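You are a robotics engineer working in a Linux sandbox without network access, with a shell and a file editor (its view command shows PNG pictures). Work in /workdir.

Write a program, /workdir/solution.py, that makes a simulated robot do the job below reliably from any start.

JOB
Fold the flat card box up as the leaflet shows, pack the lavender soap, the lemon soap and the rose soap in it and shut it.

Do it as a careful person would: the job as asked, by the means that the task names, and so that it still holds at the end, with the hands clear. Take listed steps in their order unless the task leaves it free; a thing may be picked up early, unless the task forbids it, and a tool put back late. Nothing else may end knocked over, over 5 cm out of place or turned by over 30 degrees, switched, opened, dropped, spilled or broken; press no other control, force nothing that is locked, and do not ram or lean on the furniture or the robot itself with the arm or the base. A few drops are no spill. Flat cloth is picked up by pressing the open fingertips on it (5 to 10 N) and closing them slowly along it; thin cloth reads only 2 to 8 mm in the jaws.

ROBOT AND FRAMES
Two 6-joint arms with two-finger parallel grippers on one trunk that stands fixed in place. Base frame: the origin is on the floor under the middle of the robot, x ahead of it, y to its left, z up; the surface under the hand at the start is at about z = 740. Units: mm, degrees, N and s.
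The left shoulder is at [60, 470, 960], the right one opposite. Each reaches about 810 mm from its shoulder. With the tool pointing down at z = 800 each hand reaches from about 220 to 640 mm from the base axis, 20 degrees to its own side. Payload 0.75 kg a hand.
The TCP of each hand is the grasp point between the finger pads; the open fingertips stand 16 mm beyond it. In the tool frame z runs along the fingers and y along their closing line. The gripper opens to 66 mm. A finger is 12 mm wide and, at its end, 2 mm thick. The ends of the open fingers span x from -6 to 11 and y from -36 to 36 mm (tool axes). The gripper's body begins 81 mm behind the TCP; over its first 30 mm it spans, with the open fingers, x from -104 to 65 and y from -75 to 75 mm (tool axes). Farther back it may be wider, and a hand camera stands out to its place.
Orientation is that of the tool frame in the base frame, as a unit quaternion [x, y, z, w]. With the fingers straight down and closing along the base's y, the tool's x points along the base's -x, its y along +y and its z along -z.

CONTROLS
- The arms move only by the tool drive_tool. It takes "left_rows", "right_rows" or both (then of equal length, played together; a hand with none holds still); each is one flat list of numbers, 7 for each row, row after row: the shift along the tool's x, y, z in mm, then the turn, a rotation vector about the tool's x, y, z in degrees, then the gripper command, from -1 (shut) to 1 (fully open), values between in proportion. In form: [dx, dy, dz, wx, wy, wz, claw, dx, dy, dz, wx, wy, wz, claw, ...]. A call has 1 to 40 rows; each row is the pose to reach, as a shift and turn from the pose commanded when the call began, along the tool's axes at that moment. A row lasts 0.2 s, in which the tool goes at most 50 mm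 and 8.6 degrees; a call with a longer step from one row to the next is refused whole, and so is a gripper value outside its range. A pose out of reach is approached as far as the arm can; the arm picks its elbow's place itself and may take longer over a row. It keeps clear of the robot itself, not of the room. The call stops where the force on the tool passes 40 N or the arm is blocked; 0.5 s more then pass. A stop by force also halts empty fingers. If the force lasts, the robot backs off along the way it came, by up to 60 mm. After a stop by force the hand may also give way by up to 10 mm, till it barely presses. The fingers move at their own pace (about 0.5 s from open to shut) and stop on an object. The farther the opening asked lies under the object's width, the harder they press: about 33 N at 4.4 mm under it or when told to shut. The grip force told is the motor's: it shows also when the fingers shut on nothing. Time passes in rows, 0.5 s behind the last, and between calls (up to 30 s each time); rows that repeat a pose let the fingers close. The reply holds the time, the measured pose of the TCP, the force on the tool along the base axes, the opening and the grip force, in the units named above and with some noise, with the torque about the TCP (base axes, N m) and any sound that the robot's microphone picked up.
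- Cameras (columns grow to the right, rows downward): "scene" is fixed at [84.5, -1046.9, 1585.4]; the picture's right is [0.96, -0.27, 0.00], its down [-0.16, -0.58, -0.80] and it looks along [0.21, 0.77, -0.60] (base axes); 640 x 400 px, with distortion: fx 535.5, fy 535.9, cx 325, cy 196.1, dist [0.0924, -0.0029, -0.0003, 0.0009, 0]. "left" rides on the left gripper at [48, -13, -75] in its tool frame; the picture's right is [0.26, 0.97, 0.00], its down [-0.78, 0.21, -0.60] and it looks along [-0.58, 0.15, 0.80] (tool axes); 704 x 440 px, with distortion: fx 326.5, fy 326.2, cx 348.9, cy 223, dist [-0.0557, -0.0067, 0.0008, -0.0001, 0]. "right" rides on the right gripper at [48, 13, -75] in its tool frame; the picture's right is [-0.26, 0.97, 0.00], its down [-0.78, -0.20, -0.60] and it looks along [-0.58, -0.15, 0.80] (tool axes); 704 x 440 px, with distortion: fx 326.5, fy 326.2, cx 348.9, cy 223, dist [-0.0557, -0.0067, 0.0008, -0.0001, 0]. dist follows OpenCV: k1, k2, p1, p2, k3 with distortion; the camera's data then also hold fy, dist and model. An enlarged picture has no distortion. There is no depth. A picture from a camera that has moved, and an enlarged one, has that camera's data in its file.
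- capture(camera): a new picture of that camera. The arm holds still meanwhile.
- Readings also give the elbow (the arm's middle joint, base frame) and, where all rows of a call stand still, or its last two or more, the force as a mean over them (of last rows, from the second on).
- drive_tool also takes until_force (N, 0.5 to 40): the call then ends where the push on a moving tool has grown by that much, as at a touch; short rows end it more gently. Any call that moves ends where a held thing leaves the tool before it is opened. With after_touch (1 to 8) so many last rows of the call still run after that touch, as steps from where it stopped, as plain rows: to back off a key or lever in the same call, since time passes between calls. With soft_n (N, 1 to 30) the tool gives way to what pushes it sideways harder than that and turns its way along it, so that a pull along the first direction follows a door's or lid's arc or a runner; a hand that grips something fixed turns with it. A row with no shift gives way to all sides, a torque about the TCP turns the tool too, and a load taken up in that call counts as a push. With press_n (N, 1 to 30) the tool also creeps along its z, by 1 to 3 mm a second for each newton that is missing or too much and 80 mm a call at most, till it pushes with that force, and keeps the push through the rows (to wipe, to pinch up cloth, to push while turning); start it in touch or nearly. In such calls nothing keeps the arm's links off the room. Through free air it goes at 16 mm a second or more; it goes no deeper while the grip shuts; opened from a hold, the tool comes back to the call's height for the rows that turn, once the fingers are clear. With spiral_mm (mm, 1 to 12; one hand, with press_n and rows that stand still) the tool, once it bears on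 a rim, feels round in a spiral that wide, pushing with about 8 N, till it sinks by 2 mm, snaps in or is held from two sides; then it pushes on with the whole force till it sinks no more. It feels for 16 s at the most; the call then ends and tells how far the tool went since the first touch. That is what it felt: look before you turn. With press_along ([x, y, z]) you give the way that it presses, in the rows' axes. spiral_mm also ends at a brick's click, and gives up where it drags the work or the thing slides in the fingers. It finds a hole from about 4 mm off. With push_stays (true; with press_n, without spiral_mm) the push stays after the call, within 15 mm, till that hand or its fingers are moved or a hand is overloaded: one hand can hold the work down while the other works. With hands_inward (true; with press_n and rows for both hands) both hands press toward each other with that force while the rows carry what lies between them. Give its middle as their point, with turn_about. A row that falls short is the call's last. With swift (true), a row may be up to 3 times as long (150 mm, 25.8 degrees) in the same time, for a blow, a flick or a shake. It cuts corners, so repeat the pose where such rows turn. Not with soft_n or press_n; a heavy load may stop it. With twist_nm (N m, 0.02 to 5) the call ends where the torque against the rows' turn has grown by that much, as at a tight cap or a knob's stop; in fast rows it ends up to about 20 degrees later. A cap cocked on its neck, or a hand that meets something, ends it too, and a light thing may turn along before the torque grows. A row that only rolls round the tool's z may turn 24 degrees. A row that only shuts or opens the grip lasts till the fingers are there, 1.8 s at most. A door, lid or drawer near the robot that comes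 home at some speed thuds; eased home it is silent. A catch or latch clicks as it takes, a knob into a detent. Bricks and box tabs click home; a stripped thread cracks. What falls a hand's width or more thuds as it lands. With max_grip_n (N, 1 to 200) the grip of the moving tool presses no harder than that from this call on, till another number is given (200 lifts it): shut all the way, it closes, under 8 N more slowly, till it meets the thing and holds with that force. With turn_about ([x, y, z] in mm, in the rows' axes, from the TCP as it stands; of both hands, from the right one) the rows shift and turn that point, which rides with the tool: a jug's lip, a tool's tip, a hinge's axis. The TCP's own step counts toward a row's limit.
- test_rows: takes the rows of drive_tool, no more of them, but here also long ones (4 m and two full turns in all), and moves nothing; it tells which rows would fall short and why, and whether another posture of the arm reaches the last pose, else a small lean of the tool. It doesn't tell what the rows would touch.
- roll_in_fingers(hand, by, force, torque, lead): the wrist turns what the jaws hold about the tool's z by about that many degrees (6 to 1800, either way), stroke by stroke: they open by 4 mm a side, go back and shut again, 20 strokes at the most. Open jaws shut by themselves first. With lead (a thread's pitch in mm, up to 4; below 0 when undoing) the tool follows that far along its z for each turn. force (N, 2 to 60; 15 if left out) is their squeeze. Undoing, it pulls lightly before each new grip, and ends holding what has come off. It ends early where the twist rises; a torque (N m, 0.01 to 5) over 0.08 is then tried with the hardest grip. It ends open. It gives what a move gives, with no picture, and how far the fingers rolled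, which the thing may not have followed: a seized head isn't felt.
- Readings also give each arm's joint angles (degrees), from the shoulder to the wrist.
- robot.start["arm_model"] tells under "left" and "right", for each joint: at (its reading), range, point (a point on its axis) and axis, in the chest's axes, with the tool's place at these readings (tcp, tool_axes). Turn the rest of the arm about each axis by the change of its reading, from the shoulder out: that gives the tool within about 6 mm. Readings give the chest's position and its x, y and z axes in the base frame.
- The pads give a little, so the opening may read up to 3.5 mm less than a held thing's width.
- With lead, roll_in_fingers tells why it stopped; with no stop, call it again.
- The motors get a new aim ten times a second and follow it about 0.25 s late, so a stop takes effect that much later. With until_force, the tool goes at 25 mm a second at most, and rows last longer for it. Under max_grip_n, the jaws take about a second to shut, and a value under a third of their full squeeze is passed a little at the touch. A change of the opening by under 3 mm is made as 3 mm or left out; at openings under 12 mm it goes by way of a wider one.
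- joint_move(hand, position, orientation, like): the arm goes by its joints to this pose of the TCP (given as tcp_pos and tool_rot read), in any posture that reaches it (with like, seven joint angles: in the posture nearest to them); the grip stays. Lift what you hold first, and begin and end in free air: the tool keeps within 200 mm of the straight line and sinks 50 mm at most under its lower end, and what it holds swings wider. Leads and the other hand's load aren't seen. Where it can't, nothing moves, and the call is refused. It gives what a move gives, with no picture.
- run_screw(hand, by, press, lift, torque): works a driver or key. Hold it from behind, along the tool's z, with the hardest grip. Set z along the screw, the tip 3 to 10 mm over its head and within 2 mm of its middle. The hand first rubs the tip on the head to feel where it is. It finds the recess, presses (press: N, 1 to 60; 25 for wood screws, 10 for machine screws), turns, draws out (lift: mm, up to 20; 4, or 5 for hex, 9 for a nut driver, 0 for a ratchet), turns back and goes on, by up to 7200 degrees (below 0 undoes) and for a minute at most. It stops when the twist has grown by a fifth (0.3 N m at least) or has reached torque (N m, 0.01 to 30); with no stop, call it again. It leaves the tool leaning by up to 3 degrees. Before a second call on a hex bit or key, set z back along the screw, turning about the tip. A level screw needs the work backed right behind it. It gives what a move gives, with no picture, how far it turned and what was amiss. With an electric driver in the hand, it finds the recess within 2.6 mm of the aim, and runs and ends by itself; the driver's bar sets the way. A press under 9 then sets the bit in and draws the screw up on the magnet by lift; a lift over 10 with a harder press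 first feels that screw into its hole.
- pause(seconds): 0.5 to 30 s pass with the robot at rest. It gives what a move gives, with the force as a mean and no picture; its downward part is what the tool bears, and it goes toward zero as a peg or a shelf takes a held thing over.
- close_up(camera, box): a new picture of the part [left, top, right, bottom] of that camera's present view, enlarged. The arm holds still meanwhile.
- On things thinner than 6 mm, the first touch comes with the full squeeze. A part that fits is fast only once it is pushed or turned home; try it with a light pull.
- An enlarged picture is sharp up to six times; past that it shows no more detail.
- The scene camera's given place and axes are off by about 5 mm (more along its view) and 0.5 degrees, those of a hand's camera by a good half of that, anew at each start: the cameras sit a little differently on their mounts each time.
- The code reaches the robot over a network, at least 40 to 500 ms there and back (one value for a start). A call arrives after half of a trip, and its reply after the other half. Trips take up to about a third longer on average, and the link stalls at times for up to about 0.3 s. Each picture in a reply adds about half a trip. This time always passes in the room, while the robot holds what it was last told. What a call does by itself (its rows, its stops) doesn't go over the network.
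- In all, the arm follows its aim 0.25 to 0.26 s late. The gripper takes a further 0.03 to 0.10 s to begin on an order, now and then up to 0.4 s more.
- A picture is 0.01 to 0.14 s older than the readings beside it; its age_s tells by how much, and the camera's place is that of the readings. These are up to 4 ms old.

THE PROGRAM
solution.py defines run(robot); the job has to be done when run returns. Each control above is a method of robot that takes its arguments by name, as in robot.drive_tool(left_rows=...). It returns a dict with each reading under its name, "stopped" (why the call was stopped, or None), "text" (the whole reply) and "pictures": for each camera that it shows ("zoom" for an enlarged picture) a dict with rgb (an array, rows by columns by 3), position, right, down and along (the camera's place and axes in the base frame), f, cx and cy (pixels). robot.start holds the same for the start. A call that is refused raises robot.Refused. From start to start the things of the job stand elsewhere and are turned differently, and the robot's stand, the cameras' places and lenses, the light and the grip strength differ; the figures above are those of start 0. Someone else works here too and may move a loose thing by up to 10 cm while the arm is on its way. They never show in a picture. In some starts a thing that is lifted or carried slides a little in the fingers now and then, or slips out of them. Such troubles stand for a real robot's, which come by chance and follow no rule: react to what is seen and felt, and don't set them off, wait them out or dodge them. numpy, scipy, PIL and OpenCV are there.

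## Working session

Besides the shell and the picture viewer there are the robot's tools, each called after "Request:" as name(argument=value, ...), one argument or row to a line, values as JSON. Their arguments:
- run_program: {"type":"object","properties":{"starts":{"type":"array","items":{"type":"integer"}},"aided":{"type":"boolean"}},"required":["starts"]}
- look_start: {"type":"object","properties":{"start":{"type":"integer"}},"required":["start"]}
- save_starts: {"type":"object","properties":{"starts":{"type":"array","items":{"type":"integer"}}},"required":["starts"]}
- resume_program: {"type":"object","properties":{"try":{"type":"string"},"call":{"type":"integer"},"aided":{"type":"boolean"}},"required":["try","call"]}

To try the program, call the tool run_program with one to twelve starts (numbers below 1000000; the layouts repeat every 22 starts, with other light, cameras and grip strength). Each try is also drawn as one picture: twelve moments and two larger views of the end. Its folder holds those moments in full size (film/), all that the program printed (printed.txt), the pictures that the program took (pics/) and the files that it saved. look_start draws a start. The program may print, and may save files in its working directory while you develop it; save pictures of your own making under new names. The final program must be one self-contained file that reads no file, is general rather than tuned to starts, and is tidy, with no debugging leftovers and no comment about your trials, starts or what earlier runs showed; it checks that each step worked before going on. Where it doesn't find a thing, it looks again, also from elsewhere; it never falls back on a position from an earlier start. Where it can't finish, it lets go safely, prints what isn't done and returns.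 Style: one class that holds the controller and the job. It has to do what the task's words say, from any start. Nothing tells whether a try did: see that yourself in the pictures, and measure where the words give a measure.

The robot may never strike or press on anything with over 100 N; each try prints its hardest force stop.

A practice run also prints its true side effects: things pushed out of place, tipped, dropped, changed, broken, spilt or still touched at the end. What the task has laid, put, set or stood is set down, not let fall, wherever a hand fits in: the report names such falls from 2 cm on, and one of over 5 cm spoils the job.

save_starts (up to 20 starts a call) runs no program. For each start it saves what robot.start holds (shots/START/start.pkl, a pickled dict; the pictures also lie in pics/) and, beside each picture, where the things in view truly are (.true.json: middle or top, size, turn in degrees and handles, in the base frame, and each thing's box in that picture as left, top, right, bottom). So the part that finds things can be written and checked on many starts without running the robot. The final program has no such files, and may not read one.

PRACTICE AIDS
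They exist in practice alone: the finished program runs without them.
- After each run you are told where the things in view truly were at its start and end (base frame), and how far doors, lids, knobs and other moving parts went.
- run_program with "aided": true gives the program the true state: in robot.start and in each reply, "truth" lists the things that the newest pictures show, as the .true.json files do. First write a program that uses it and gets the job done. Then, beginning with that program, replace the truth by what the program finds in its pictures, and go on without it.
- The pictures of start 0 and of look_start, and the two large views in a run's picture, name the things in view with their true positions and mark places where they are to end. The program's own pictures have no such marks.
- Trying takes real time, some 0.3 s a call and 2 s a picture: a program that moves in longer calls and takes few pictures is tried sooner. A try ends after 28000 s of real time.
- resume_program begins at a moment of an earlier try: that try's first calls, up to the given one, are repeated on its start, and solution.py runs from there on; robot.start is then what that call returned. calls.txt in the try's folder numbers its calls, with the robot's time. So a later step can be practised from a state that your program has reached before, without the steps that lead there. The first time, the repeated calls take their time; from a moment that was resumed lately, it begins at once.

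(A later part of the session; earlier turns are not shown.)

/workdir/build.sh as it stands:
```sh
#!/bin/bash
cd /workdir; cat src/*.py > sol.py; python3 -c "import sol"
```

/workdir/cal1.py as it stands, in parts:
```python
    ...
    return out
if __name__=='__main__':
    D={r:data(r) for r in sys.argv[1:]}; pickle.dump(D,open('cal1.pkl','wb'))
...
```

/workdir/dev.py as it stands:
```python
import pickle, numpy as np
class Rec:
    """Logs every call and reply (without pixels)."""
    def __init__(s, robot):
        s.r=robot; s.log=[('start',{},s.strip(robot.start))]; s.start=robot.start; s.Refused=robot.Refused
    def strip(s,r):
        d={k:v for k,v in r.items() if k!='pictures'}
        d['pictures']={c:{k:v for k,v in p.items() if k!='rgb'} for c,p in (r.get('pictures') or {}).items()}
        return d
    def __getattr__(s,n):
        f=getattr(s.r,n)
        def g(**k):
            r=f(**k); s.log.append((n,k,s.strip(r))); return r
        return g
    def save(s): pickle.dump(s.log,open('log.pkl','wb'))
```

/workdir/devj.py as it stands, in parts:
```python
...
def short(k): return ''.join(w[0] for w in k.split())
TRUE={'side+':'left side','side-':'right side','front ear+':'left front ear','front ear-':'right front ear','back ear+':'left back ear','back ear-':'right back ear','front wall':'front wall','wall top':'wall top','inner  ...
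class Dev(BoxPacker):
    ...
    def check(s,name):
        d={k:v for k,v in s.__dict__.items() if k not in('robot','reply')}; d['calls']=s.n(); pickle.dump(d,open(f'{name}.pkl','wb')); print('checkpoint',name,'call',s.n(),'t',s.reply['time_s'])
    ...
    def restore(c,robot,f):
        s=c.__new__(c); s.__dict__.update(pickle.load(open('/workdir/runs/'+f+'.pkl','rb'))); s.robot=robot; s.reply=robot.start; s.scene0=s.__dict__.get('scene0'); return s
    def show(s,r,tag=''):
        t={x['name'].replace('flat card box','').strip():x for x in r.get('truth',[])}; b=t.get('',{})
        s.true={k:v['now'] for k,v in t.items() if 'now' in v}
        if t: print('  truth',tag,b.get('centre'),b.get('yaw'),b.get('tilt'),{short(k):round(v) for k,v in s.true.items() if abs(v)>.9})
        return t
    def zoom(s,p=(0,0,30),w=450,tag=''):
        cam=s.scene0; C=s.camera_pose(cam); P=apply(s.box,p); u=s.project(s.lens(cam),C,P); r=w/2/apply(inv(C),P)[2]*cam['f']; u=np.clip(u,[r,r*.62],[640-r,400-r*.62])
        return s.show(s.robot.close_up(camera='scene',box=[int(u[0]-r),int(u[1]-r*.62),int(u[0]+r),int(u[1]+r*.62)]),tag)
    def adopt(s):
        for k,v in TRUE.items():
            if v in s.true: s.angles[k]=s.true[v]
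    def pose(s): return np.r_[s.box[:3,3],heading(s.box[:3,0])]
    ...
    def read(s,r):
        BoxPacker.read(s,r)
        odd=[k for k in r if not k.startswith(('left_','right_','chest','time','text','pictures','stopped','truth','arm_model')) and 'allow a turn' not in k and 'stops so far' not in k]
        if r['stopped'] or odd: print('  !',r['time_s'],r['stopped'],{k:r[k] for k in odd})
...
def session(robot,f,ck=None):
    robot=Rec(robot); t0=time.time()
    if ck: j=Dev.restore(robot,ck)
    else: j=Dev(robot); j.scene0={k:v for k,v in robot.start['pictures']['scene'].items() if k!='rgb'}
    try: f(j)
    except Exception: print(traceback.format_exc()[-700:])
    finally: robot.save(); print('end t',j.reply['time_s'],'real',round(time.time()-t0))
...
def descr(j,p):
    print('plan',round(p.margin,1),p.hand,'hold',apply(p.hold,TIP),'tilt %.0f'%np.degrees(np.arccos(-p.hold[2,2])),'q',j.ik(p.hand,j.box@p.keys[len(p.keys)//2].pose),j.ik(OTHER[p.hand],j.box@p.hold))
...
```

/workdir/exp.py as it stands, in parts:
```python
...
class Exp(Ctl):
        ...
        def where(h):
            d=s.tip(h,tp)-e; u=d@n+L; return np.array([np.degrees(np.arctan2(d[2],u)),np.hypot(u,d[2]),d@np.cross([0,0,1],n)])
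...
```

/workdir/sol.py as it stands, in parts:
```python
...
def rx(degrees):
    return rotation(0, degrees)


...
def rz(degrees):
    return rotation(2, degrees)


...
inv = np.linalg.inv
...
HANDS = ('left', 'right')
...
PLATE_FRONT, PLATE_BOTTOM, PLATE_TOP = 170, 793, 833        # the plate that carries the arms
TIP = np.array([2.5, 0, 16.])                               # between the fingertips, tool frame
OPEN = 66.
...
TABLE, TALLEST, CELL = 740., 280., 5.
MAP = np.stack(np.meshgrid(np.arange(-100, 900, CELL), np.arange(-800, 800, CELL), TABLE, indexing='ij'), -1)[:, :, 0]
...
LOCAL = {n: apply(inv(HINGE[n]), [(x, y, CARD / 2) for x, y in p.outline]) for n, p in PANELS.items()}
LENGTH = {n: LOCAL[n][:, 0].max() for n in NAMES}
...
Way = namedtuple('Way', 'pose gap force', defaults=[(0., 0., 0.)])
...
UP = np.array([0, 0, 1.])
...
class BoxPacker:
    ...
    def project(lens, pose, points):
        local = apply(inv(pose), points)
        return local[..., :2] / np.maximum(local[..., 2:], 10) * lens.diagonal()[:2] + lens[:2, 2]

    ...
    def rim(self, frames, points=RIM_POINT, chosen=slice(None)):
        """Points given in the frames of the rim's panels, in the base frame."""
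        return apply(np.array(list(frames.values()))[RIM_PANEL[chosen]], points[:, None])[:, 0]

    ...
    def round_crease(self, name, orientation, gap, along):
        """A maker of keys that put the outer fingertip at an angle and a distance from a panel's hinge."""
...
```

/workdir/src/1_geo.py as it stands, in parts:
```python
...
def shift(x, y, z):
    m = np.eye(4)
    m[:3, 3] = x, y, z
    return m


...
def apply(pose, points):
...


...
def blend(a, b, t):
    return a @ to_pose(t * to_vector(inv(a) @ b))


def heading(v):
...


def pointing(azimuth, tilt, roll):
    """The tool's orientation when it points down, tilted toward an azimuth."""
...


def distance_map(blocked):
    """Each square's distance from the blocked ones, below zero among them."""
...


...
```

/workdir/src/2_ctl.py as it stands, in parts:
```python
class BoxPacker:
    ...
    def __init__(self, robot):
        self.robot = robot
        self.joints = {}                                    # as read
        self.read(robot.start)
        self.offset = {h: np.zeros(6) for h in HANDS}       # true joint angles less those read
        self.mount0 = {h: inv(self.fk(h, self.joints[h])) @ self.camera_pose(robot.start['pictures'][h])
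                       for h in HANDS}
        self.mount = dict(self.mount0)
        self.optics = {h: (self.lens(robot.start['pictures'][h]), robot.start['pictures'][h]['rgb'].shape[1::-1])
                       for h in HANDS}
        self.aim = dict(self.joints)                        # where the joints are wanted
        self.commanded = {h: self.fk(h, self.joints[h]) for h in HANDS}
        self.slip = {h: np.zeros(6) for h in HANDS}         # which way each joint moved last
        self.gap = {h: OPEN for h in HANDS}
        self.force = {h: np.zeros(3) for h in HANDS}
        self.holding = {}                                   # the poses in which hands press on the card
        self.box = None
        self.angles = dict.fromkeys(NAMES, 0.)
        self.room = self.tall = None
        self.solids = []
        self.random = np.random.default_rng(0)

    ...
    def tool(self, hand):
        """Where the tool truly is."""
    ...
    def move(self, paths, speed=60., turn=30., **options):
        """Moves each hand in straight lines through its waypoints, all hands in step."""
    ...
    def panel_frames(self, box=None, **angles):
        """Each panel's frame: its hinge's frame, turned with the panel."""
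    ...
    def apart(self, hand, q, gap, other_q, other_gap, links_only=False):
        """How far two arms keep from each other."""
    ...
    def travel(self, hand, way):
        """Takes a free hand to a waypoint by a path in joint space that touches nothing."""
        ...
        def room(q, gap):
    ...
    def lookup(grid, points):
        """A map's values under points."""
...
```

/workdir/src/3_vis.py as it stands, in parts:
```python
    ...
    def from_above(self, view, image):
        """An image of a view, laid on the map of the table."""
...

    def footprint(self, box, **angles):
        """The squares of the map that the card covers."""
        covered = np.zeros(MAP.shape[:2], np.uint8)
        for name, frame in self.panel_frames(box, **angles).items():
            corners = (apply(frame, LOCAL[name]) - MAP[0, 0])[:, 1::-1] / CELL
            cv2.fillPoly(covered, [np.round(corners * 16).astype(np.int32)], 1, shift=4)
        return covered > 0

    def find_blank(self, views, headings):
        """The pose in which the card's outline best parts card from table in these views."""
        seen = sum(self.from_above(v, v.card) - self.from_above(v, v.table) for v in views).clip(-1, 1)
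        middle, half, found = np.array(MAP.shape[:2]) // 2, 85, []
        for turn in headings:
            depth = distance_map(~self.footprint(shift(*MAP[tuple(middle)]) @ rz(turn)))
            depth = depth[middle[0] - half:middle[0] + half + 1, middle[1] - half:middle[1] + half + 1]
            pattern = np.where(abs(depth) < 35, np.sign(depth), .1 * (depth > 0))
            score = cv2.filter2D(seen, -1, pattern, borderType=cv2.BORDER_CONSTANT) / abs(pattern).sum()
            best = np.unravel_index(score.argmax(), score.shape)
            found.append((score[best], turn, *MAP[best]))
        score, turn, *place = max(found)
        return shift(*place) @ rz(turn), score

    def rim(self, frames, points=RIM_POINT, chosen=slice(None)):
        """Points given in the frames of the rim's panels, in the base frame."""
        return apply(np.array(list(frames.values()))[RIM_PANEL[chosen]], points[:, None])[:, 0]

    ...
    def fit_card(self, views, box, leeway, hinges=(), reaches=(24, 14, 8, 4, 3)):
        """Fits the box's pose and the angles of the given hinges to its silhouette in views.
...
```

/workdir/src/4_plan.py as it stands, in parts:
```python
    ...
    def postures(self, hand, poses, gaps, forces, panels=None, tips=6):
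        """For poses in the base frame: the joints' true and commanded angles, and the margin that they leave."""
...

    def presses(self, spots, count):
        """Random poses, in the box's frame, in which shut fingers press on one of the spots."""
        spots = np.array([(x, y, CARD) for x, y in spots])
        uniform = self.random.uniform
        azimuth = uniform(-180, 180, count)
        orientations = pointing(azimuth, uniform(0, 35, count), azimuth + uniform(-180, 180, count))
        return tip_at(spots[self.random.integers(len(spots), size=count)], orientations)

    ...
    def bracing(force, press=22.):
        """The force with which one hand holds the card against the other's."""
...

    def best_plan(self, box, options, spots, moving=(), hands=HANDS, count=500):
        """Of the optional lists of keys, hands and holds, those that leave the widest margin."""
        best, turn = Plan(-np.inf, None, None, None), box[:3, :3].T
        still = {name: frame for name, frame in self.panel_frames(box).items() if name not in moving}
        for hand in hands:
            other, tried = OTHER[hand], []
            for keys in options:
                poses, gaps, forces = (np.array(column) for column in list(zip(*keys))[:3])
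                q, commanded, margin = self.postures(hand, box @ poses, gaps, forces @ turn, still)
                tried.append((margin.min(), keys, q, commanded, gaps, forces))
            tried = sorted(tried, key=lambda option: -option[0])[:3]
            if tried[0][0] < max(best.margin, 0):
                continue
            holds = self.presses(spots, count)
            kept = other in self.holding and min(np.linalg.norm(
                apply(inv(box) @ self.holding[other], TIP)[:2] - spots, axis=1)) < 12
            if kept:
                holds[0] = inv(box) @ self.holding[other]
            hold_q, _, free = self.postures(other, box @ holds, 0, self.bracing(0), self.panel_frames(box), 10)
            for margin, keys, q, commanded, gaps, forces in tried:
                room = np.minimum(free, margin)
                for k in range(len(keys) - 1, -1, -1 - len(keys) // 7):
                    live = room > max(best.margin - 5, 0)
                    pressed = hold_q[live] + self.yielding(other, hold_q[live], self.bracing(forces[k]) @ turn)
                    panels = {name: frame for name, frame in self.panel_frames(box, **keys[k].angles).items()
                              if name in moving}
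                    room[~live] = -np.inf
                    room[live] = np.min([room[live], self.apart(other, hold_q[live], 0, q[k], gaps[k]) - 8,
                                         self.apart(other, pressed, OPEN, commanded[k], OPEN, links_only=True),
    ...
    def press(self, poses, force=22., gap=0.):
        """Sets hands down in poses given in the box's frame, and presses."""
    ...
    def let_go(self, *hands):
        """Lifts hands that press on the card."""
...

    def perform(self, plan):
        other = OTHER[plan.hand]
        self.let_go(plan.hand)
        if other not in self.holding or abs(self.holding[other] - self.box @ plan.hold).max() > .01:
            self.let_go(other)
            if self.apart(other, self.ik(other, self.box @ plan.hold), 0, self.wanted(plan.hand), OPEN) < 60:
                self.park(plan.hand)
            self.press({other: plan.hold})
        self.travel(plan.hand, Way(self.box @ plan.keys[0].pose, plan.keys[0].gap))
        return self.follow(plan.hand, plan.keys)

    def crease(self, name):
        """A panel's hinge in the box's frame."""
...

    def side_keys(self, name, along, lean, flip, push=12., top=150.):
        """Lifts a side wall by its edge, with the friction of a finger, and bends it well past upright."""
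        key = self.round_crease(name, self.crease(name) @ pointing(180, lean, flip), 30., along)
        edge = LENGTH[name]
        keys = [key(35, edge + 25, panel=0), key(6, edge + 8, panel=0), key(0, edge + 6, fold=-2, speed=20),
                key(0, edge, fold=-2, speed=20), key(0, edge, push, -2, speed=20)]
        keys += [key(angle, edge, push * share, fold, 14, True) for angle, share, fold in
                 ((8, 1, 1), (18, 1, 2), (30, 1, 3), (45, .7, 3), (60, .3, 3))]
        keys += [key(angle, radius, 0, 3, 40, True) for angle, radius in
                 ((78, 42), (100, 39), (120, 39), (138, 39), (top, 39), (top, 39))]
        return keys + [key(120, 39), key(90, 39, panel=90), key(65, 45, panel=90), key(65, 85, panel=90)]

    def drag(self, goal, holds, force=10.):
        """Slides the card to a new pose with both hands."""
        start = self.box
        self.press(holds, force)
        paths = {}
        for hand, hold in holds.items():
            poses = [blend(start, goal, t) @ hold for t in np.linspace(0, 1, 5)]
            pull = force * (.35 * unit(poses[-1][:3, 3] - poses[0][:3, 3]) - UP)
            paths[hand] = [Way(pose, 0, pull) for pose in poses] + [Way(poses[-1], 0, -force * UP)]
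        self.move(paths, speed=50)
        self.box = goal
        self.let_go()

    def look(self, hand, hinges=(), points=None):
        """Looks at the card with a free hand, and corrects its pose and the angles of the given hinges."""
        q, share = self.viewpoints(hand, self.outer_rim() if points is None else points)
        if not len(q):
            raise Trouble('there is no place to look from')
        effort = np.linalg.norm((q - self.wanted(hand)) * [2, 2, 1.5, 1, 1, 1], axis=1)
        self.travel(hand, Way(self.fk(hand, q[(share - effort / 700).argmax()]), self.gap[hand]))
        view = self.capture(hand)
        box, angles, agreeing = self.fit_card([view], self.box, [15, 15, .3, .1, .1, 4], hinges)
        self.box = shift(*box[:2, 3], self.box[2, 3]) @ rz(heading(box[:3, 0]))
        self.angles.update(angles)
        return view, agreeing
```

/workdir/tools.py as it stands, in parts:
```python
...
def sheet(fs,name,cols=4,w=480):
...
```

View /workdir/v/s.png

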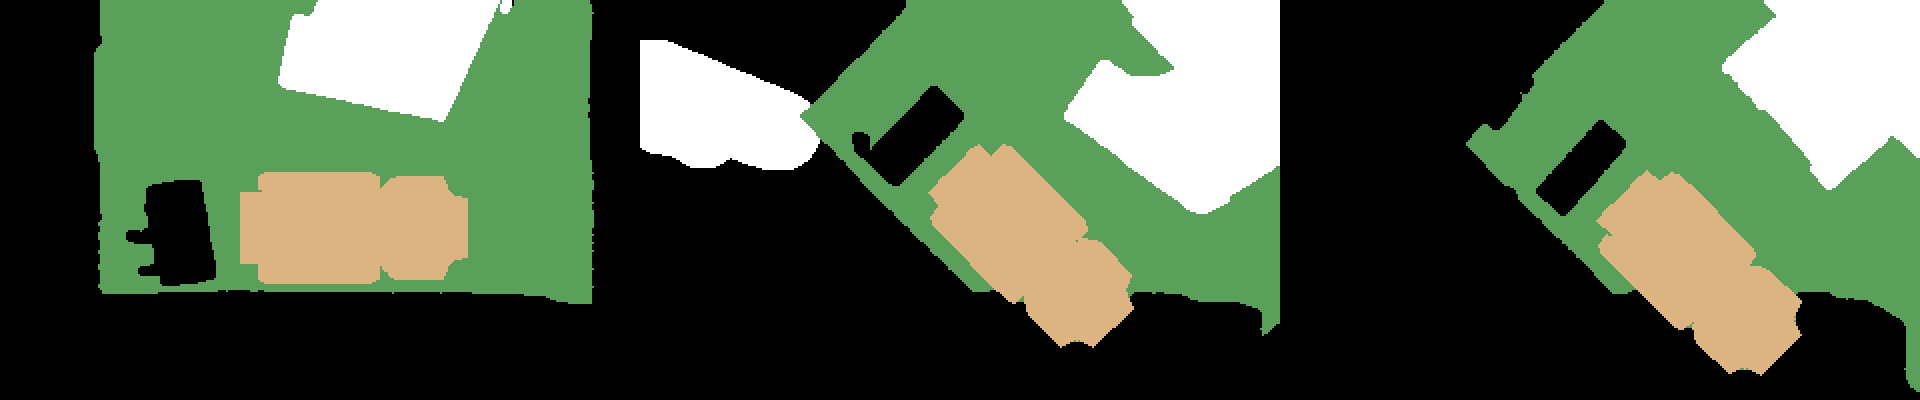

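```bash
cd /workdir; python3 - <<'E'
s=open('src/4_plan.py').read()
s=s.replace('''    def side_keys(self, name, along, lean, flip, push=12., top=150.):''','''    def side_keys(self, name, along, lean, flip, sway=0, push=12., top=150.):''')
s=s.replace("self.crease(name) @ pointing(180, lean, flip), 30., along)","self.crease(name) @ rx(sway) @ pointing(180, lean, flip), 30., along)")
s=s.replace('''    def best_plan(self, box, options, spots, moving=(), hands=HANDS, count=500):''','''    def best_plan(self, box, options, moving=(), hands=HANDS, count=300):''')
s=s.replace('''            for keys in options:
''','''            for keys, spots in options:
''').replace("tried.append((margin.min(), keys, q, commanded, gaps, forces))","tried.append((margin.min(), keys, spots, q, commanded, gaps, forces))")
a=s.index("            tried = sorted(tried"); b=s.index("                room = np.minimum(free, margin)")
s=s[:a]+'''            for margin, keys, spots, q, commanded, gaps, forces in sorted(tried, key=lambda option: -option[0])[:5]:
                if margin < max(best.margin, 0):
                    break
                holds = self.presses(spots, count)
                kept = other in self.holding and min(np.linalg.norm(
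                    apply(inv(box) @ self.holding[other], TIP)[:2] - spots, axis=1)) < 12
                if kept:
                    holds[0] = inv(box) @ self.holding[other]
                hold_q, _, free = self.postures(other, box @ holds, 0, self.bracing(0), self.panel_frames(box), 10)
'''+s[b:]
open('src/4_plan.py','w').write(s)
E
./build.sh
cat > feas.py <<'E'
from devj import *
class R: start={}
def load(s):
    j=Dev.restore(R(),f'027_start{s}/cal'); j.holding={}
    hull=np.zeros(j.room.shape,np.uint8); cv2.fillConvexPoly(hull,cv2.convexHull(np.argwhere(j.room>0)[:,::-1].astype(np.int32)),1)
    j.ok=distance_map(~((j.room>0)|((hull>0)&(MAP[...,0]<PLATE_FRONT+15))))
    return j
def fits(j,box):
    fr=j.panel_frames(box); P=j.rim(fr); return j.lookup(j.ok,P).min()
def fmap(j,f,yaws,xs=range(460,279,-30),ys=range(60,-261,-40)):
    print('     '+' | '.join(f'yaw {yaw:4d} '.ljust(3*len(ys)) for yaw in yaws)); print('y:',list(ys))
    for x in xs:
        row=[]
        for yaw in yaws:
            t=''
            for y in ys:
                box=shift(x,y,j.box[2,3])@rz(yaw)
                if fits(j,box)<5: t+='  #'; continue
                m=f(box); t+='  .' if m<0 else '%3d'%min(m,99)
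            row.append(t)
        print(f'{x:4d} '+' | '.join(row))
def side_opts(j,n):
    out=[]
    for along,sway,flip in product((-70,0,70),(-22,0,22),(90,-90)):
        y=apply(j.crease(n),[0,along,0])[1]; out.append((j.side_keys(n,along,18,flip,sway),[(x,y) for x in (-60,-40,-20,0,20,40,60)]))
    return out
def fam(n): return [n,n.replace('side','front ear'),n.replace('side','back ear')]
if __name__=='__main__':
  for s,yaws in ((4,(-30,-15,0,15)),(6,(-60,-45,-30,-15))):
    j=load(s)
    for n in ('side-','side+'):
        t=time.time(); o=side_opts(j,n); print(s,n); fmap(j,lambda b:j.best_plan(b,o,fam(n)).margin,yaws); print(time.time()-t)
E
python3 feas.py
```

```text
4 side-
     yaw  -30                    | yaw  -15                    | yaw    0                    | yaw   15                   
y: [60, 20, -20, -60, -100, -140, -180, -220, -260]
 460  12 12 12 12  #  #  #  #  # |  12 12 12 12 12  9  9  #  # |  10  9  9  9  9  9  #  #  # |   #  #  #  #  #  #  #  #  #
 430   9 12 12 12 12 12  9  .  # |   9 12 12 12 12 12  9  .  . |  10 12 12 12  9  9  9  .  . |   #  #  #  #  #  #  .  #  .
 400   #  #  #  #  #  #  #  #  # |   .  5  7  7  7  7  9  9  . |   .  .  .  .  .  .  .  .  . |   7  7  #  #  .  .  .  .  .
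 370   #  #  #  #  #  #  #  #  # |   .  .  .  .  .  .  .  .  . |   .  .  .  .  .  .  .  .  . |   .  .  .  .  .  .  .  .  .
 340   #  #  #  #  #  #  #  #  # |   #  #  #  #  #  #  #  #  # |   .  .  .  .  .  .  .  .  . |   .  .  .  .  .  .  .  .  .
 310   #  #  #  #  #  #  #  #  # |   #  #  #  #  #  #  #  #  # |   #  .  .  .  .  .  .  .  . |   #  #  #  #  #  #  #  #  #
 280   #  #  #  #  #  #  #  #  # |   #  #  #  #  #  #  #  #  # |   #  #  #  #  #  #  #  #  # |   #  #  #  #  #  #  #  #  #
10.861921787261963
4 side+
     yaw  -30                    | yaw  -15                    | yaw    0                    | yaw   15                   
y: [60, 20, -20, -60, -100, -140, -180, -220, -260]
 460   8  4  .  .  #  #  #  #  # |   .  .  .  .  .  .  .  #  # |   .  .  .  .  .  .  #  #  # |   #  #  #  #  #  #  #  #  #
 430   9  9 12 10  9  0  .  .  # |   .  .  .  .  .  .  .  .  . |   .  .  .  .  .  .  .  .  . |   #  #  #  #  #  #  .  #  .
 400   #  #  #  #  #  #  #  #  # |   .  9  9  9  4  .  .  .  . |   .  .  .  .  .  .  .  .  . |   9  9  #  #  .  .  .  .  .
 370   #  #  #  #  #  #  #  #  # |   9  9 12 12 12 12 12  .  . |   9  .  .  9  6  9  9  9  . |  12 12  9  9  .  .  .  9  .
 340   #  #  #  #  #  #  #  #  # |   #  #  #  #  #  #  #  #  # |   9  9  9  9 12  9 11  1  . |  12  9  9  9  9  9  0  2  .
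 310   #  #  #  #  #  #  #  #  # |   #  #  #  #  #  #  #  #  # |   #  8  8  9  9  9  1  .  . |   #  #  #  #  #  #  #  #  #
 280   #  #  #  #  #  #  #  #  # |   #  #  #  #  #  #  #  #  # |   #  #  #  #  #  #  #  #  # |   #  #  #  #  #  #  #  #  #
8.268032312393188
6 side-
     yaw  -60                    | yaw  -45                    | yaw  -30                    | yaw  -15                   
y: [60, 20, -20, -60, -100, -140, -180, -220, -260]
 460   #  #  #  #  #  #  #  #  . |   #  #  #  #  #  #  #  #  # |   #  #  #  #  #  #  #  #  # |   #  #  #  #  #  #  #  #  #
 430   #  #  #  #  #  #  #  #  . |   #  #  #  #  #  #  #  #  . |   #  #  #  #  #  #  #  #  . |   #  #  #  #  #  #  #  #  #
 400   #  #  #  #  #  #  #  #  . |   #  #  #  #  #  #  #  #  . |   #  #  #  #  #  #  #  #  . |   #  #  #  #  #  #  #  #  #
 370   #  #  #  #  #  #  #  .  . |   #  #  #  #  #  #  #  .  . |   #  #  #  #  #  #  #  9  . |   #  #  #  #  #  #  #  .  .
 340   #  #  #  #  #  #  #  .  . |   #  #  #  #  #  #  #  5  . |   #  #  #  #  #  #  #  1  . |   #  #  #  #  #  #  #  .  .
 310   #  #  #  #  #  #  #  #  # |   #  #  #  #  #  #  9  9  . |   #  #  #  #  #  #  .  .  . |   #  #  #  #  #  #  .  .  .
 280   #  #  #  #  #  #  #  #  # |   #  #  #  #  #  #  #  .  . |   #  #  #  #  #  #  .  .  . |   #  #  #  #  #  #  #  .  .
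3.4860024452209473
6 side+
     yaw  -60                    | yaw  -45                    | yaw  -30                    | yaw  -15                   
y: [60, 20, -20, -60, -100, -140, -180, -220, -260]
 460   #  #  #  #  #  #  #  #  . |   #  #  #  #  #  #  #  #  # |   #  #  #  #  #  #  #  #  # |   #  #  #  #  #  #  #  #  #
 430   #  #  #  #  #  #  #  #  . |   #  #  #  #  #  #  #  #  . |   #  #  #  #  #  #  #  #  . |   #  #  #  #  #  #  #  #  #
 400   #  #  #  #  #  #  #  #  . |   #  #  #  #  #  #  #  #  . |   #  #  #  #  #  #  #  #  . |   #  #  #  #  #  #  #  #  #
 370   #  #  #  #  #  #  # 10  . |   #  #  #  #  #  #  # 12  . |   #  #  #  #  #  #  # 11  . |   #  #  #  #  #  #  # 12  .
 340   #  #  #  #  #  #  # 12  . |   #  #  #  #  #  #  # 12  6 |   #  #  #  #  #  #  # 12  . |   #  #  #  #  #  #  # 12  4
 310   #  #  #  #  #  #  #  #  # |   #  #  #  #  #  # 12 12 12 |   #  #  #  #  #  # 12 12 12 |   #  #  #  #  #  # 12 12  5
 280   #  #  #  #  #  #  #  #  # |   #  #  #  #  #  #  # 12  0 |   #  #  #  #  #  # 10  9  6 |   #  #  #  #  #  #  #  .  .
4.051823616027832
```

```bash
cd /workdir; python3 - <<'E'
s=open('src/4_plan.py').read()
a=s.index("    def drag(self"); b=s.index("    def look(self")
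s=s[:a]+'''    def drag_holds(self, goal):
        """The margin and the poses of both hands, far apart on the card, for sliding it to a goal."""
        spots = [(x, y) for x in (-50, 0, 50) for y in (-60, 0, 55)]
        if self.angles['inner wall'] < 5:
            spots += [(x, 150) for x in (-50, 0, 50)]
        if self.angles['back wall'] < 5:
            spots += [(x, y) for x in (-50, 0, 50) for y in (-170, -230)]
        boxes, found = [blend(self.box, goal, t) for t in (0, .5, 1)], {}
        for hand in HANDS:
            holds = self.presses(spots, 900, tilt=25)
            q, _, margin = zip(*(self.postures(hand, box @ holds, 0, -10 * UP, self.panel_frames(box), 10)
                                 for box in boxes))
            margin = np.minimum(np.min(margin, axis=0), 10) - 30 * (1 + holds[:, 2, 2])
            good = np.flatnonzero(margin > 0)[:60]
            found[hand] = holds[good], np.array(q)[:, good], margin[good]
        (left, left_q, left_margin), (right, right_q, right_margin) = found['left'], found['right']
        span = np.linalg.norm(apply(left, TIP)[:, None] - apply(right, TIP), axis=-1)
        scores = np.minimum(left_margin[:, None], right_margin) + np.minimum(span, 260) / 25
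        for best in np.argsort(-scores, axis=None)[:200]:
            a, b = np.unravel_index(best, scores.shape)
            if span[a, b] > 90 and self.apart('left', left_q[:, a], OPEN, right_q[:, b], OPEN).min() > 15:
                return {'left': left[a], 'right': right[b]}
        return None

    def drag(self, goal, holds, force=10.):
        """Slides the card to a new pose with both hands."""
        self.let_go()
        self.press(holds, force)
        grips = np.array([apply(inv(self.box) @ self.tool(hand), TIP) for hand in holds])
        pulls = {hand: np.zeros(3) for hand in holds}
        for attempt in range(3):
            paths = {}
            for (hand, hold), lag in zip(holds.items(), apply(goal, grips) - apply(self.box, grips)):
                pulls[hand] += (.35 * force * lag / max(np.linalg.norm(lag), 20) if attempt == 0 else .2 * lag)
                paths[hand] = [Way(blend(self.box, goal, t) @ hold, 0, pulls[hand] - force * UP)
                               for t in ((0, .25, .5, .75, 1) if attempt == 0 else (1,))]
            self.move(paths, speed=60)
            tips = np.array([apply(self.tool(hand), TIP) for hand in holds])
            turn = rz(heading(tips[1] - tips[0]) - heading(grips[1] - grips[0]))
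            self.box = shift(*(tips.mean(0) - apply(turn, grips.mean(0)))[:2], self.box[2, 3]) @ turn
            if np.linalg.norm(apply(goal, grips) - apply(self.box, grips), axis=1).max() < 5:
                break
        self.let_go()

'''+s[b:]
s=s.replace("def presses(self, spots, count):","def presses(self, spots, count, tilt=35):").replace("uniform(0, 35, count), azimuth","uniform(0, tilt, count), azimuth")
s=s.replace('''    def perform(self, plan):
''','''    def perform(self, plan, look=True):
''').replace('''        self.travel(plan.hand, Way(self.box @ plan.keys[0].pose''','''        if look:
            self.look(plan.hand)
        self.travel(plan.hand, Way(self.box @ plan.keys[0].pose''')
open('src/4_plan.py','w').write(s)
E
./build.sh
cat > solution.py <<'E'
import sys; sys.path.insert(0,'/workdir')
from feas import *
def job(j):
    goal=shift(405,0,j.box[2,3])@rz(-17); h=j.drag_holds(goal); print({k:apply(v,TIP) for k,v in h.items()})
    j.drag(goal,h); print(j.pose()); j.zoom(); v,n=j.look('left'); print(j.pose(),n); j.check('drag')
    n='side-'; p=j.best_plan(j.box,side_opts(j,n),fam(n)); descr(j,p); j.watch=((-100,0,30),350)
    j.perform(p,look=False); j.zoom(); j.adopt(); j.check('s1')
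def run(robot): session(robot,job,'027_start4/cal')
E
```

```text
(no output)
```

Request:
resume_program(
  try="027_start4",
  call=45,
  aided=true,
)

```text
start 4: the program ran to its end; ended at 181 s after 40 calls; force stops 0; side effects: soap box left side is still touched; picture: runs/028_start4/film.png
truly, at the start (base frame, mm): flat card box middle [330.0, 0.0, 741.0], turned -180.0 degrees; lavender soap middle [239.0, 316.0, 761.0], turned -78.0 degrees; flat card box inside top [330.0, -2.0, 743.0], turned -180.0 degrees; lemon soap middle [318.0, 330.0, 761.0], turned -83.0 degrees; rose soap middle [397.0, 343.0, 761.0], turned -77.0 degrees; flat card box right side middle [214.0, 0.0, 741.0], turned to 0.0 degrees (shut 90.0, open 0.0); flat card box front wall middle [330.0, 120.0, 741.0], turned to -0.0 degrees (shut 90.0, open 0.0); flat card box right front ear middle [214.0, 122.0, 741.0], turned to -0.0 degrees (shut 90.0, open 0.0); flat card box back wall middle [330.0, -121.0, 741.0], turned to -0.0 degrees (shut 90.0, open 0.0); flat card box wall top middle [330.0, 148.0, 741.0], turned to -0.0 degrees (shut 90.0, open 0.0); flat card box right back ear middle [215.0, -121.0, 741.0], turned to 0.0 degrees (shut 90.0, open 0.0); flat card box left side middle [446.0, 0.0, 741.0], turned to 0.0 degrees (shut 90.0, open 0.0); flat card box inner wall middle [330.0, 175.0, 741.0], turned to 0.0 degrees (shut 90.0, open 0.0); flat card box left front ear middle [446.0, 122.0, 741.0], turned to -0.0 degrees (shut 90.0, open 0.0); flat card box left back ear middle [445.0, -121.0, 741.0], turned to 0.0 degrees (shut 90.0, open 0.0); flat card box lid middle [330.0, -237.0, 741.0], turned to 0.0 degrees (shut 90.0, open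 0.0)
truly, at the end (base frame, mm): flat card box middle [375.0, 9.0, 742.0], turned 172.0 degrees; lavender soap middle [239.0, 316.0, 761.0], turned -78.0 degrees; flat card box inside top [375.0, 7.0, 743.0], turned 172.0 degrees; lemon soap middle [318.0, 330.0, 761.0], turned -83.0 degrees; rose soap middle [397.0, 343.0, 761.0], turned -77.0 degrees; flat card box left side middle [490.0, -7.0, 741.0], turned to 0.1 degrees (shut 90.0, open 0.0); flat card box left front ear middle [506.0, 115.0, 741.0], turned to 0.0 degrees (shut 90.0, open 0.0); flat card box right front ear middle [277.0, 145.0, 742.0], turned to 0.1 degrees (shut 90.0, open 0.0); flat card box front wall middle [391.0, 128.0, 742.0], turned to 0.1 degrees (shut 90.0, open 0.0); flat card box right side middle [261.0, 24.0, 742.0], turned to -0.0 degrees (shut 90.0, open 0.0); flat card box wall top middle [395.0, 155.0, 742.0], turned to -0.0 degrees (shut 90.0, open 0.0); flat card box inner wall middle [398.0, 182.0, 742.0], turned to -0.0 degrees (shut 90.0, open 0.0); flat card box left back ear middle [474.0, -126.0, 742.0], turned to 0.1 degrees (shut 90.0, open 0.0); flat card box back wall middle [360.0, -111.0, 742.0], turned to 0.0 degrees (shut 90.0, open 0.0); flat card box right back ear middle [245.0, -95.0, 742.0], turned to 0.2 degrees (shut 90.0, open 0.0); soap board middle [318.0, 330.0, 745.0], turned -81.0 degrees
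truly, parts that move: flat card box right side turns from 90 (shut) to 0 (open) degrees: 0 at the start, 0 to 0.2 on the way, -0 at the end; flat card box front wall turns from 90 (shut) to 0 (open) degrees: -0 at the start, -0 to 0.1 on the way, 0.1 at the end; flat card box right front ear turns from 90 (shut) to 0 (open) degrees: -0 at the start, -0 to 0.1 on the way, 0.1 at the end; flat card box back wall turns from 90 (shut) to 0 (open) degrees: -0 at the start, -0 to -0 on the way, 0 at the end; flat card box wall top turns from 90 (shut) to 0 (open) degrees: -0 at the start, -0 to -0 on the way, -0 at the end; flat card box right back ear turns from 90 (shut) to 0 (open) degrees: 0 at the start, 0 to 0.2 on the way, 0.2 at the end; flat card box left side turns from 90 (shut) to 0 (open) degrees: 0 at the start, 0 to 0.1 on the way, 0.1 at the end; flat card box inner wall turns from 90 (shut) to 0 (open) degrees: 0 at the start, 0 to 0 on the way, -0 at the end
{'left': array([ 0., 55.,  3.]), 'right': array([ -50., -230.,    3.])}
[402.9  -0.4 740.7 -15.6]
  truth  [376.0, 9.0, 742.0] 172.0 0 {}
[397.5  -3.6 740.7 -14.1] 26
checkpoint drag call 54 t 143.1
plan 2.8 left hold [60. 70.  3.] tilt 27 q [ 60.6  28.9 103.2 -21.7  37.3 152.6] [46.6 64.2 45.7 19.8 48.5 95.3]
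    {'side-': 0} err [ 0.1 -0.8  0.5] extra 0.0 F [-4.1  5.8  3.8] hold [60.8 72.3  5.1]
    {'side-': 0} err [21.1  8.3  6. ] extra 0.0 F [-6.1  5.9  2.9] hold [60.6 72.2  5. ]
    {'side-': 8} err [23.1  7.1  9.1] extra -3.5 F [-1.9  0.6 -5.8] hold [60.5 72.3  4.9]
  truth  [376.0, 9.0, 742.0] 172.0 0 {}
    {'side-': 18} err [20.9  7.4  5.3] extra -3.5 F [ 2.  -3.7 -6. ] hold [60.  72.   5.1]
  truth  [376.0, 9.0, 742.0] 172.0 0 {}
    {'side-': 30} err [15.6  9.5  1.6] extra -3.5 F [-0.6  0.3 -5.3] hold [59.8 72.1  5.1]
  truth  [376.0, 9.0, 742.0] 172.0 0 {}
    {'side-': 45} err [ 8.5  9.3 -2.3] extra -3.5 F [-0.1  1.4 -6. ] hold [59.9 71.9  5.1]
  truth  [375.0, 9.0, 742.0] 172.0 0 {}
    {'side-': 60} err [ 2.3  5.  -1.9] extra -3.5 F [-0.8  1.8 -6.7] hold [59.9 71.9  5.1]
  truth  [375.0, 9.0, 742.0] 172.0 0 {}
    {'side-': 78} err [-2.  -1.  -1.6] extra -2.7 F [-6.6  6.5  1.5] hold [60.  71.9  5.1]
  truth  [375.0, 9.0, 742.0] 172.0 0 {}
    {'side-': 100} err [-0.5 -0.1 -0.5] extra -2.5 F [-6.8  6.2  1.9] hold [60. 72.  5.]
  truth  [375.0, 9.0, 742.0] 172.0 0 {}
    {'side-': 120} err [-0.5  0.5 -0.3] extra -2.3 F [-7.3  6.6  1.8] hold [60. 72.  5.]
  truth  [375.0, 9.0, 742.0] 172.0 0 {}
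    {'side-': 138} err [ 0.  -0.5 -0.1] extra -2.4 F [-7.4  5.7  2.3] hold [60.  71.9  5. ]
  truth  [375.0, 9.0, 742.0] 172.0 0 {}
    {'side-': 150} err [-0.4 -0.4  0.7] extra -1.6 F [-7.6  6.3  3.4] hold [60.  71.9  5. ]
  truth  [375.0, 9.0, 742.0] 172.0 0 {}
    {'side-': 150} err [-0.1 -0.6  0.5] extra -1.2 F [-7.7  5.3  2. ] hold [60.  71.9  5. ]
  truth  [375.0, 9.0, 742.0] 172.0 0 {}
    {'side-': 90} err [-0.1 -0.3  0.3] extra -1.2 F [ 6.  -6.7 -5.1] hold [60.  71.9  5. ]
  truth  [375.0, 9.0, 742.0] 172.0 0 {}
checkpoint s1 call 85 t 180.8
end t 180.8 real 139
```

```bash
cd /workdir; python3 - <<'E'
s=open('src/3_vis.py').read()
a=s.index("    def footprint(self"); b=s.index("    def rim(self")
s=s[:a]+'''    def footprint(self, box, eye=1e6 * UP):
        """The squares of the map that the card hides from an eye."""
        covered = np.zeros(MAP.shape[:2], np.uint8)
        for name, frame in self.panel_frames(box).items():
            rays = apply(frame, LOCAL[name]) - eye
            corners = eye + rays * (box[2, 3] - eye[2]) / np.minimum(rays[:, 2:], -30)
            cv2.fillPoly(covered, [np.round((corners - MAP[0, 0])[:, 1::-1] / CELL * 16).astype(np.int32)], 1, shift=4)
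        return covered > 0

    def find_card(self, views, headings):
        """The pose in which the card's outline best parts card from table in these views, and how well."""
        seen = sum(self.from_above(v, v.card) - self.from_above(v, v.table) for v in views).clip(-1, 1)
        middle, half, found = np.array(MAP.shape[:2]) // 2, 85, []
        eye = views[0].pose[:3, 3] - self.box[:3, 3] + MAP[tuple(middle)]
        for turn in headings:
            depth = distance_map(~self.footprint(shift(*MAP[tuple(middle)]) @ rz(turn), eye))
            depth = depth[middle[0] - half:middle[0] + half + 1, middle[1] - half:middle[1] + half + 1]
            pattern = np.where(abs(depth) < 35, np.sign(depth), .1 * (depth > 0))
            score = cv2.filter2D(seen, -1, pattern, borderType=cv2.BORDER_CONSTANT) / abs(pattern).sum()
            best = np.unravel_index(score.argmax(), score.shape)
            found.append((score[best], turn, *MAP[best][:2]))
        score, turn, x, y = max(found)
        return shift(x, y, self.box[2, 3]) @ rz(turn), score

'''+s[b:]
s=s.replace("find_blank","find_card")
open('src/3_vis.py','w').write(s)
s=open('src/2_ctl.py').read()
s=s.replace("        self.box = None\n","        self.box = shift(0, 0, TABLE)\n")
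open('src/2_ctl.py','w').write(s)
s=open('src/4_plan.py').read()
s=s.replace('''        box, angles, agreeing = self.fit_card([view], self.box, [15, 15, .3, .1, .1, 4], hinges)
''','''        box, angles, agreeing = max((self.fit_card([view], guess, [15, 15, .3, .1, .1, 4], hinges) for guess in (
            self.box, self.find_card([view], heading(self.box[:3, 0]) + np.arange(-30, 31, 3))[0])),
            key=lambda fit: fit[2])
''')
open('src/4_plan.py','w').write(s)
E
./build.sh
cat > solution.py <<'E'
import sys; sys.path.insert(0,'/workdir')
from feas import *
def job(j):
    n='side+'; p=j.best_plan(j.box,side_opts(j,n),fam(n),count=1000); descr(j,p); j.watch=((100,0,30),350)
    j.perform(p); print(j.pose()); j.zoom(); j.adopt(); j.check('s1'); j.look(p.hand,[n]); print(j.pose(),j.angles[n])
def run(robot): session(robot,job,'027_start4/cal')
E
```

```text
(no output)
```

Request:
resume_program(
  try="027_start4",
  call=45,
  aided=true,
)

```text
start 4: the program ran to its end; ended at 170 s after 34 calls; force stops 0; side effects: soap box is still touched; picture: runs/029_start4/film.png
truly, at the start (base frame, mm): flat card box middle [330.0, 0.0, 741.0], turned -180.0 degrees; lavender soap middle [239.0, 316.0, 761.0], turned -78.0 degrees; flat card box inside top [330.0, -2.0, 743.0], turned -180.0 degrees; lemon soap middle [318.0, 330.0, 761.0], turned -83.0 degrees; rose soap middle [397.0, 343.0, 761.0], turned -77.0 degrees; flat card box right side middle [214.0, 0.0, 741.0], turned to 0.0 degrees (shut 90.0, open 0.0); flat card box front wall middle [330.0, 120.0, 741.0], turned to -0.0 degrees (shut 90.0, open 0.0); flat card box right front ear middle [214.0, 122.0, 741.0], turned to -0.0 degrees (shut 90.0, open 0.0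); flat card box back wall middle [330.0, -121.0, 741.0], turned to -0.0 degrees (shut 90.0, open 0.0); flat card box wall top middle [330.0, 148.0, 741.0], turned to -0.0 degrees (shut 90.0, open 0.0); flat card box right back ear middle [215.0, -121.0, 741.0], turned to 0.0 degrees (shut 90.0, open 0.0); flat card box left side middle [446.0, 0.0, 741.0], turned to 0.0 degrees (shut 90.0, open 0.0); flat card box inner wall middle [330.0, 175.0, 741.0], turned to 0.0 degrees (shut 90.0, open 0.0); flat card box left front ear middle [446.0, 122.0, 741.0], turned to -0.0 degrees (shut 90.0, open 0.0); flat card box left back ear middle [445.0, -121.0, 741.0], turned to 0.0 degrees (shut 90.0, open 0.0); flat card box lid middle [330.0, -237.0, 741.0], turned to 0.0 degrees (shut 90.0, open 0.0)
truly, at the end (base frame, mm): flat card box middle [330.0, 0.0, 741.0], turned 180.0 degrees; lavender soap middle [239.0, 316.0, 761.0], turned -78.0 degrees; flat card box inside top [330.0, -2.0, 743.0], turned 180.0 degrees; lemon soap middle [318.0, 330.0, 761.0], turned -83.0 degrees; rose soap middle [397.0, 343.0, 761.0], turned -77.0 degrees; flat card box front wall middle [330.0, 121.0, 741.0], turned to 0.0 degrees (shut 90.0, open 0.0); flat card box right front ear middle [215.0, 123.0, 742.0], turned to 0.0 degrees (shut 90.0, open 0.0); flat card box wall top middle [331.0, 148.0, 742.0], turned to -0.0 degrees (shut 90.0, open 0.0); flat card box right side middle [214.0, 1.0, 741.0], turned to 0.0 degrees (shut 90.0, open 0.0); flat card box inner wall middle [331.0, 175.0, 742.0], turned to -0.0 degrees (shut 90.0, open 0.0); flat card box left front ear middle [446.0, 122.0, 742.0], turned to 0.2 degrees (shut 90.0, open 0.0); flat card box left side middle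 [446.0, 0.0, 741.0], turned to 0.0 degrees (shut 90.0, open 0.0); flat card box back wall middle [330.0, -121.0, 741.0], turned to 0.0 degrees (shut 90.0, open 0.0); flat card box right back ear middle [214.0, -120.0, 742.0], turned to 0.0 degrees (shut 90.0, open 0.0); flat card box left back ear middle [445.0, -120.0, 742.0], turned to 0.1 degrees (shut 90.0, open 0.0); soap board middle [318.0, 330.0, 745.0], turned -81.0 degrees
truly, parts that move: flat card box right side turns from 90 (shut) to 0 (open) degrees: 0 at the start, 0 to 0 on the way, 0 at the end; flat card box front wall turns from 90 (shut) to 0 (open) degrees: -0 at the start, -0 to -0 on the way, 0 at the end; flat card box right front ear turns from 90 (shut) to 0 (open) degrees: -0 at the start, -0 to -0 on the way, 0 at the end; flat card box back wall turns from 90 (shut) to 0 (open) degrees: -0 at the start, -0 to -0 on the way, 0 at the end; flat card box wall top turns from 90 (shut) to 0 (open) degrees: -0 at the start, -0 to -0 on the way, -0 at the end; flat card box right back ear turns from 90 (shut) to 0 (open) degrees: 0 at the start, 0 to 0 on the way, 0 at the end; flat card box left side turns from 90 (shut) to 0 (open) degrees: 0 at the start, -0.1 to 0 on the way, 0 at the end; flat card box inner wall turns from 90 (shut) to 0 (open) degrees: 0 at the start, 0 to 0 on the way, -0 at the end
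plan 9.1 left hold [-40.  70.   3.] tilt 33 q [ 37.8  49.   67.4  30.4  68.4 -68.5] [ 61.8  45.6  86.6  40.4  23.1 -92.1]
    {'side+': 0} err [ 0.5  1.4 -0.6] extra 0.0 F [ 3.  -1.6  2.1] hold [-40.3  73.3   6.2]
    {'side+': 0} err [-1.1  0.3  3.5] extra 0.0 F [11.9  0.2  0.5] hold [-40.3  73.1   6.3]
    {'side+': 8} err [-17.8  -6.2  -0.1] extra -1.2 F [16.2 -0.2  6.5] hold [-40.4  73.2   6.3]
  truth  [330.0, 0.0, 741.0] 180.0 0 {}
    {'side+': 18} err [-37.2 -17.7  -8. ] extra -3.2 F [ 12.9 -10.2  -4.4] hold [-40.3  73.1   6.2]
  truth  [330.0, 0.0, 741.0] 180.0 0 {}
    {'side+': 30} err [-37.7 -11.4 -16.8] extra -3.5 F [ 13.5 -11.2  -5.5] hold [-40.1  73.1   6.2]
  truth  [330.0, 0.0, 741.0] 180.0 0 {}
    {'side+': 45} err [-23.7  -6.6 -15.2] extra -3.5 F [ 12.8 -10.8  -5.5] hold [-40.2  73.2   6.2]
  truth  [330.0, 0.0, 741.0] 180.0 0 {}
    {'side+': 60} err [-9.4 -2.8 -9.1] extra -3.5 F [ 12.6 -10.4  -5. ] hold [-40.3  73.2   6.2]
  truth  [330.0, 0.0, 741.0] 180.0 0 {}
    {'side+': 78} err [ 1.4  1.  -2. ] extra -3.0 F [11.6 -9.7 -4.4] hold [-40.3  73.2   6.2]
  truth  [330.0, 0.0, 741.0] 180.0 0 {}
    {'side+': 100} err [ 0.9  0.5 -1.9] extra -2.9 F [11.5 -8.4 -3.9] hold [-40.3  73.2   6.2]
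  truth  [330.0, 0.0, 741.0] 180.0 0 {}
    {'side+': 120} err [ 1.3  1.1 -0.8] extra -2.7 F [12.1 -8.7 -4.6] hold [-40.3  73.2   6.2]
  truth  [330.0, 0.0, 741.0] 180.0 0 {}
    {'side+': 138} err [ 1.5  0.5 -1.6] extra -2.7 F [10.4 -8.1 -5.1] hold [-40.3  73.3   6.2]
  truth  [330.0, 0.0, 741.0] 180.0 0 {}
    {'side+': 150} err [ 0.7  0.8 -0.5] extra -2.8 F [ 5.6 -4.4 -1. ] hold [-40.3  73.3   6.2]
  truth  [330.0, 0.0, 741.0] 180.0 0 {}
    {'side+': 150} err [ 0.6  0.7 -0.6] extra -2.8 F [ 5.7 -4.  -0.2] hold [-40.3  73.3   6.2]
  truth  [330.0, 0.0, 741.0] 180.0 0 {}
    {'side+': 90} err [-0.4 -0.5  1.2] extra -2.8 F [-11.6   7.9  -0.8] hold [-40.3  73.3   6.2]
[328.   -2.3 740.7  -0.2]
  truth  [330.0, 0.0, 741.0] 180.0 0 {}
checkpoint s1 call 77 t 166.8
[327.8  -2.8 740.7  -0.2] 0.838927467295863
end t 169.8 real 128
```

```bash
cd /workdir; cat >> devj.py <<'E'
def near_zoom(s,hand,P,w=90):
    lens,size=s.optics[hand]; u=s.project(lens,s.tool(hand)@s.mount[hand],P); u=np.clip(u,[w,w*.62],[size[0]-w,size[1]-w*.62])
    return s.show(s.robot.close_up(camera=hand,box=[int(u[0]-w),int(u[1]-w*.62),int(u[0]+w),int(u[1]+w*.62)]))
Dev.near_zoom=near_zoom
E
cat > solution.py <<'E'
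import sys; sys.path.insert(0,'/workdir')
from feas import *
def keys(j,name,along,lean,flip,sway,push=16):
    key=j.round_crease(name,j.crease(name)@rx(sway)@pointing(180,lean,flip),30.,along); e=LENGTH[name]
    k=[key(35,e+25,panel=0),key(6,e+8,panel=0),key(0,e+5,fold=-3,speed=20),key(0,e,3,fold=-3,speed=21),key(0,e,push*.6,-8,speed=20),key(0,e,push,-8,speed=21),key(0,e,push,-2,speed=20)]
    k+=[key(a,e,push*s,f,12,True) for a,s,f in ((4,1,1),(9,1,2),(16,1,3),(25,1,4),(36,1,5),(48,.7,5),(62,.3,5))]
    k+=[key(a,r,0,4,40,True) for a,r in ((78,42),(100,39),(120,39),(138,39),(150,39),(150,39))]
    return k+[key(120,39),key(90,39,panel=90),key(65,45,panel=90),key(65,85,panel=90)]
def job(j):
    n='side+'; O={(a,f,w):keys(j,n,a,18,f,w) for a in (-70,70) for f in (90,-90) for w in (0,)}
    p=j.best_plan(j.box,[(k,[(x,o[0]) for x in range(-60,61,20)]) for o,k in O.items()],fam(n),count=1000); descr(j,p); print([o for o,k in O.items() if k is p.keys])
    old=Dev.note
    def note(s,h,key,extra):
        old(s,h,key,extra)
        if key.angles[n]<65 or key.angles[n]==150: s.near_zoom(h,apply(s.tool(h),TIP+[0,15*np.sign(key.pose[0,1]),0]))
    Dev.note=note
    j.perform(p,look=False); j.zoom(); j.adopt(); j.check('s1')
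def run(robot): session(robot,job,'027_start4/cal')
E
cat > r.sh <<'E'
#!/bin/bash
# r.sh cols width pattern slice : sheet of the newest run's pictures
d=${D:-$(ls -d /workdir/runs/* | tail -1)}; cd /workdir; python3 -c "
from tools import *
fs=sorted(glob.glob('$d/pics/*${3:-zoom}*.png'))[${4:-:}]
sheet(fs,'s',${1:-4},${2:-440})"
E
chmod +x r.sh
```

```text
(no output)
```

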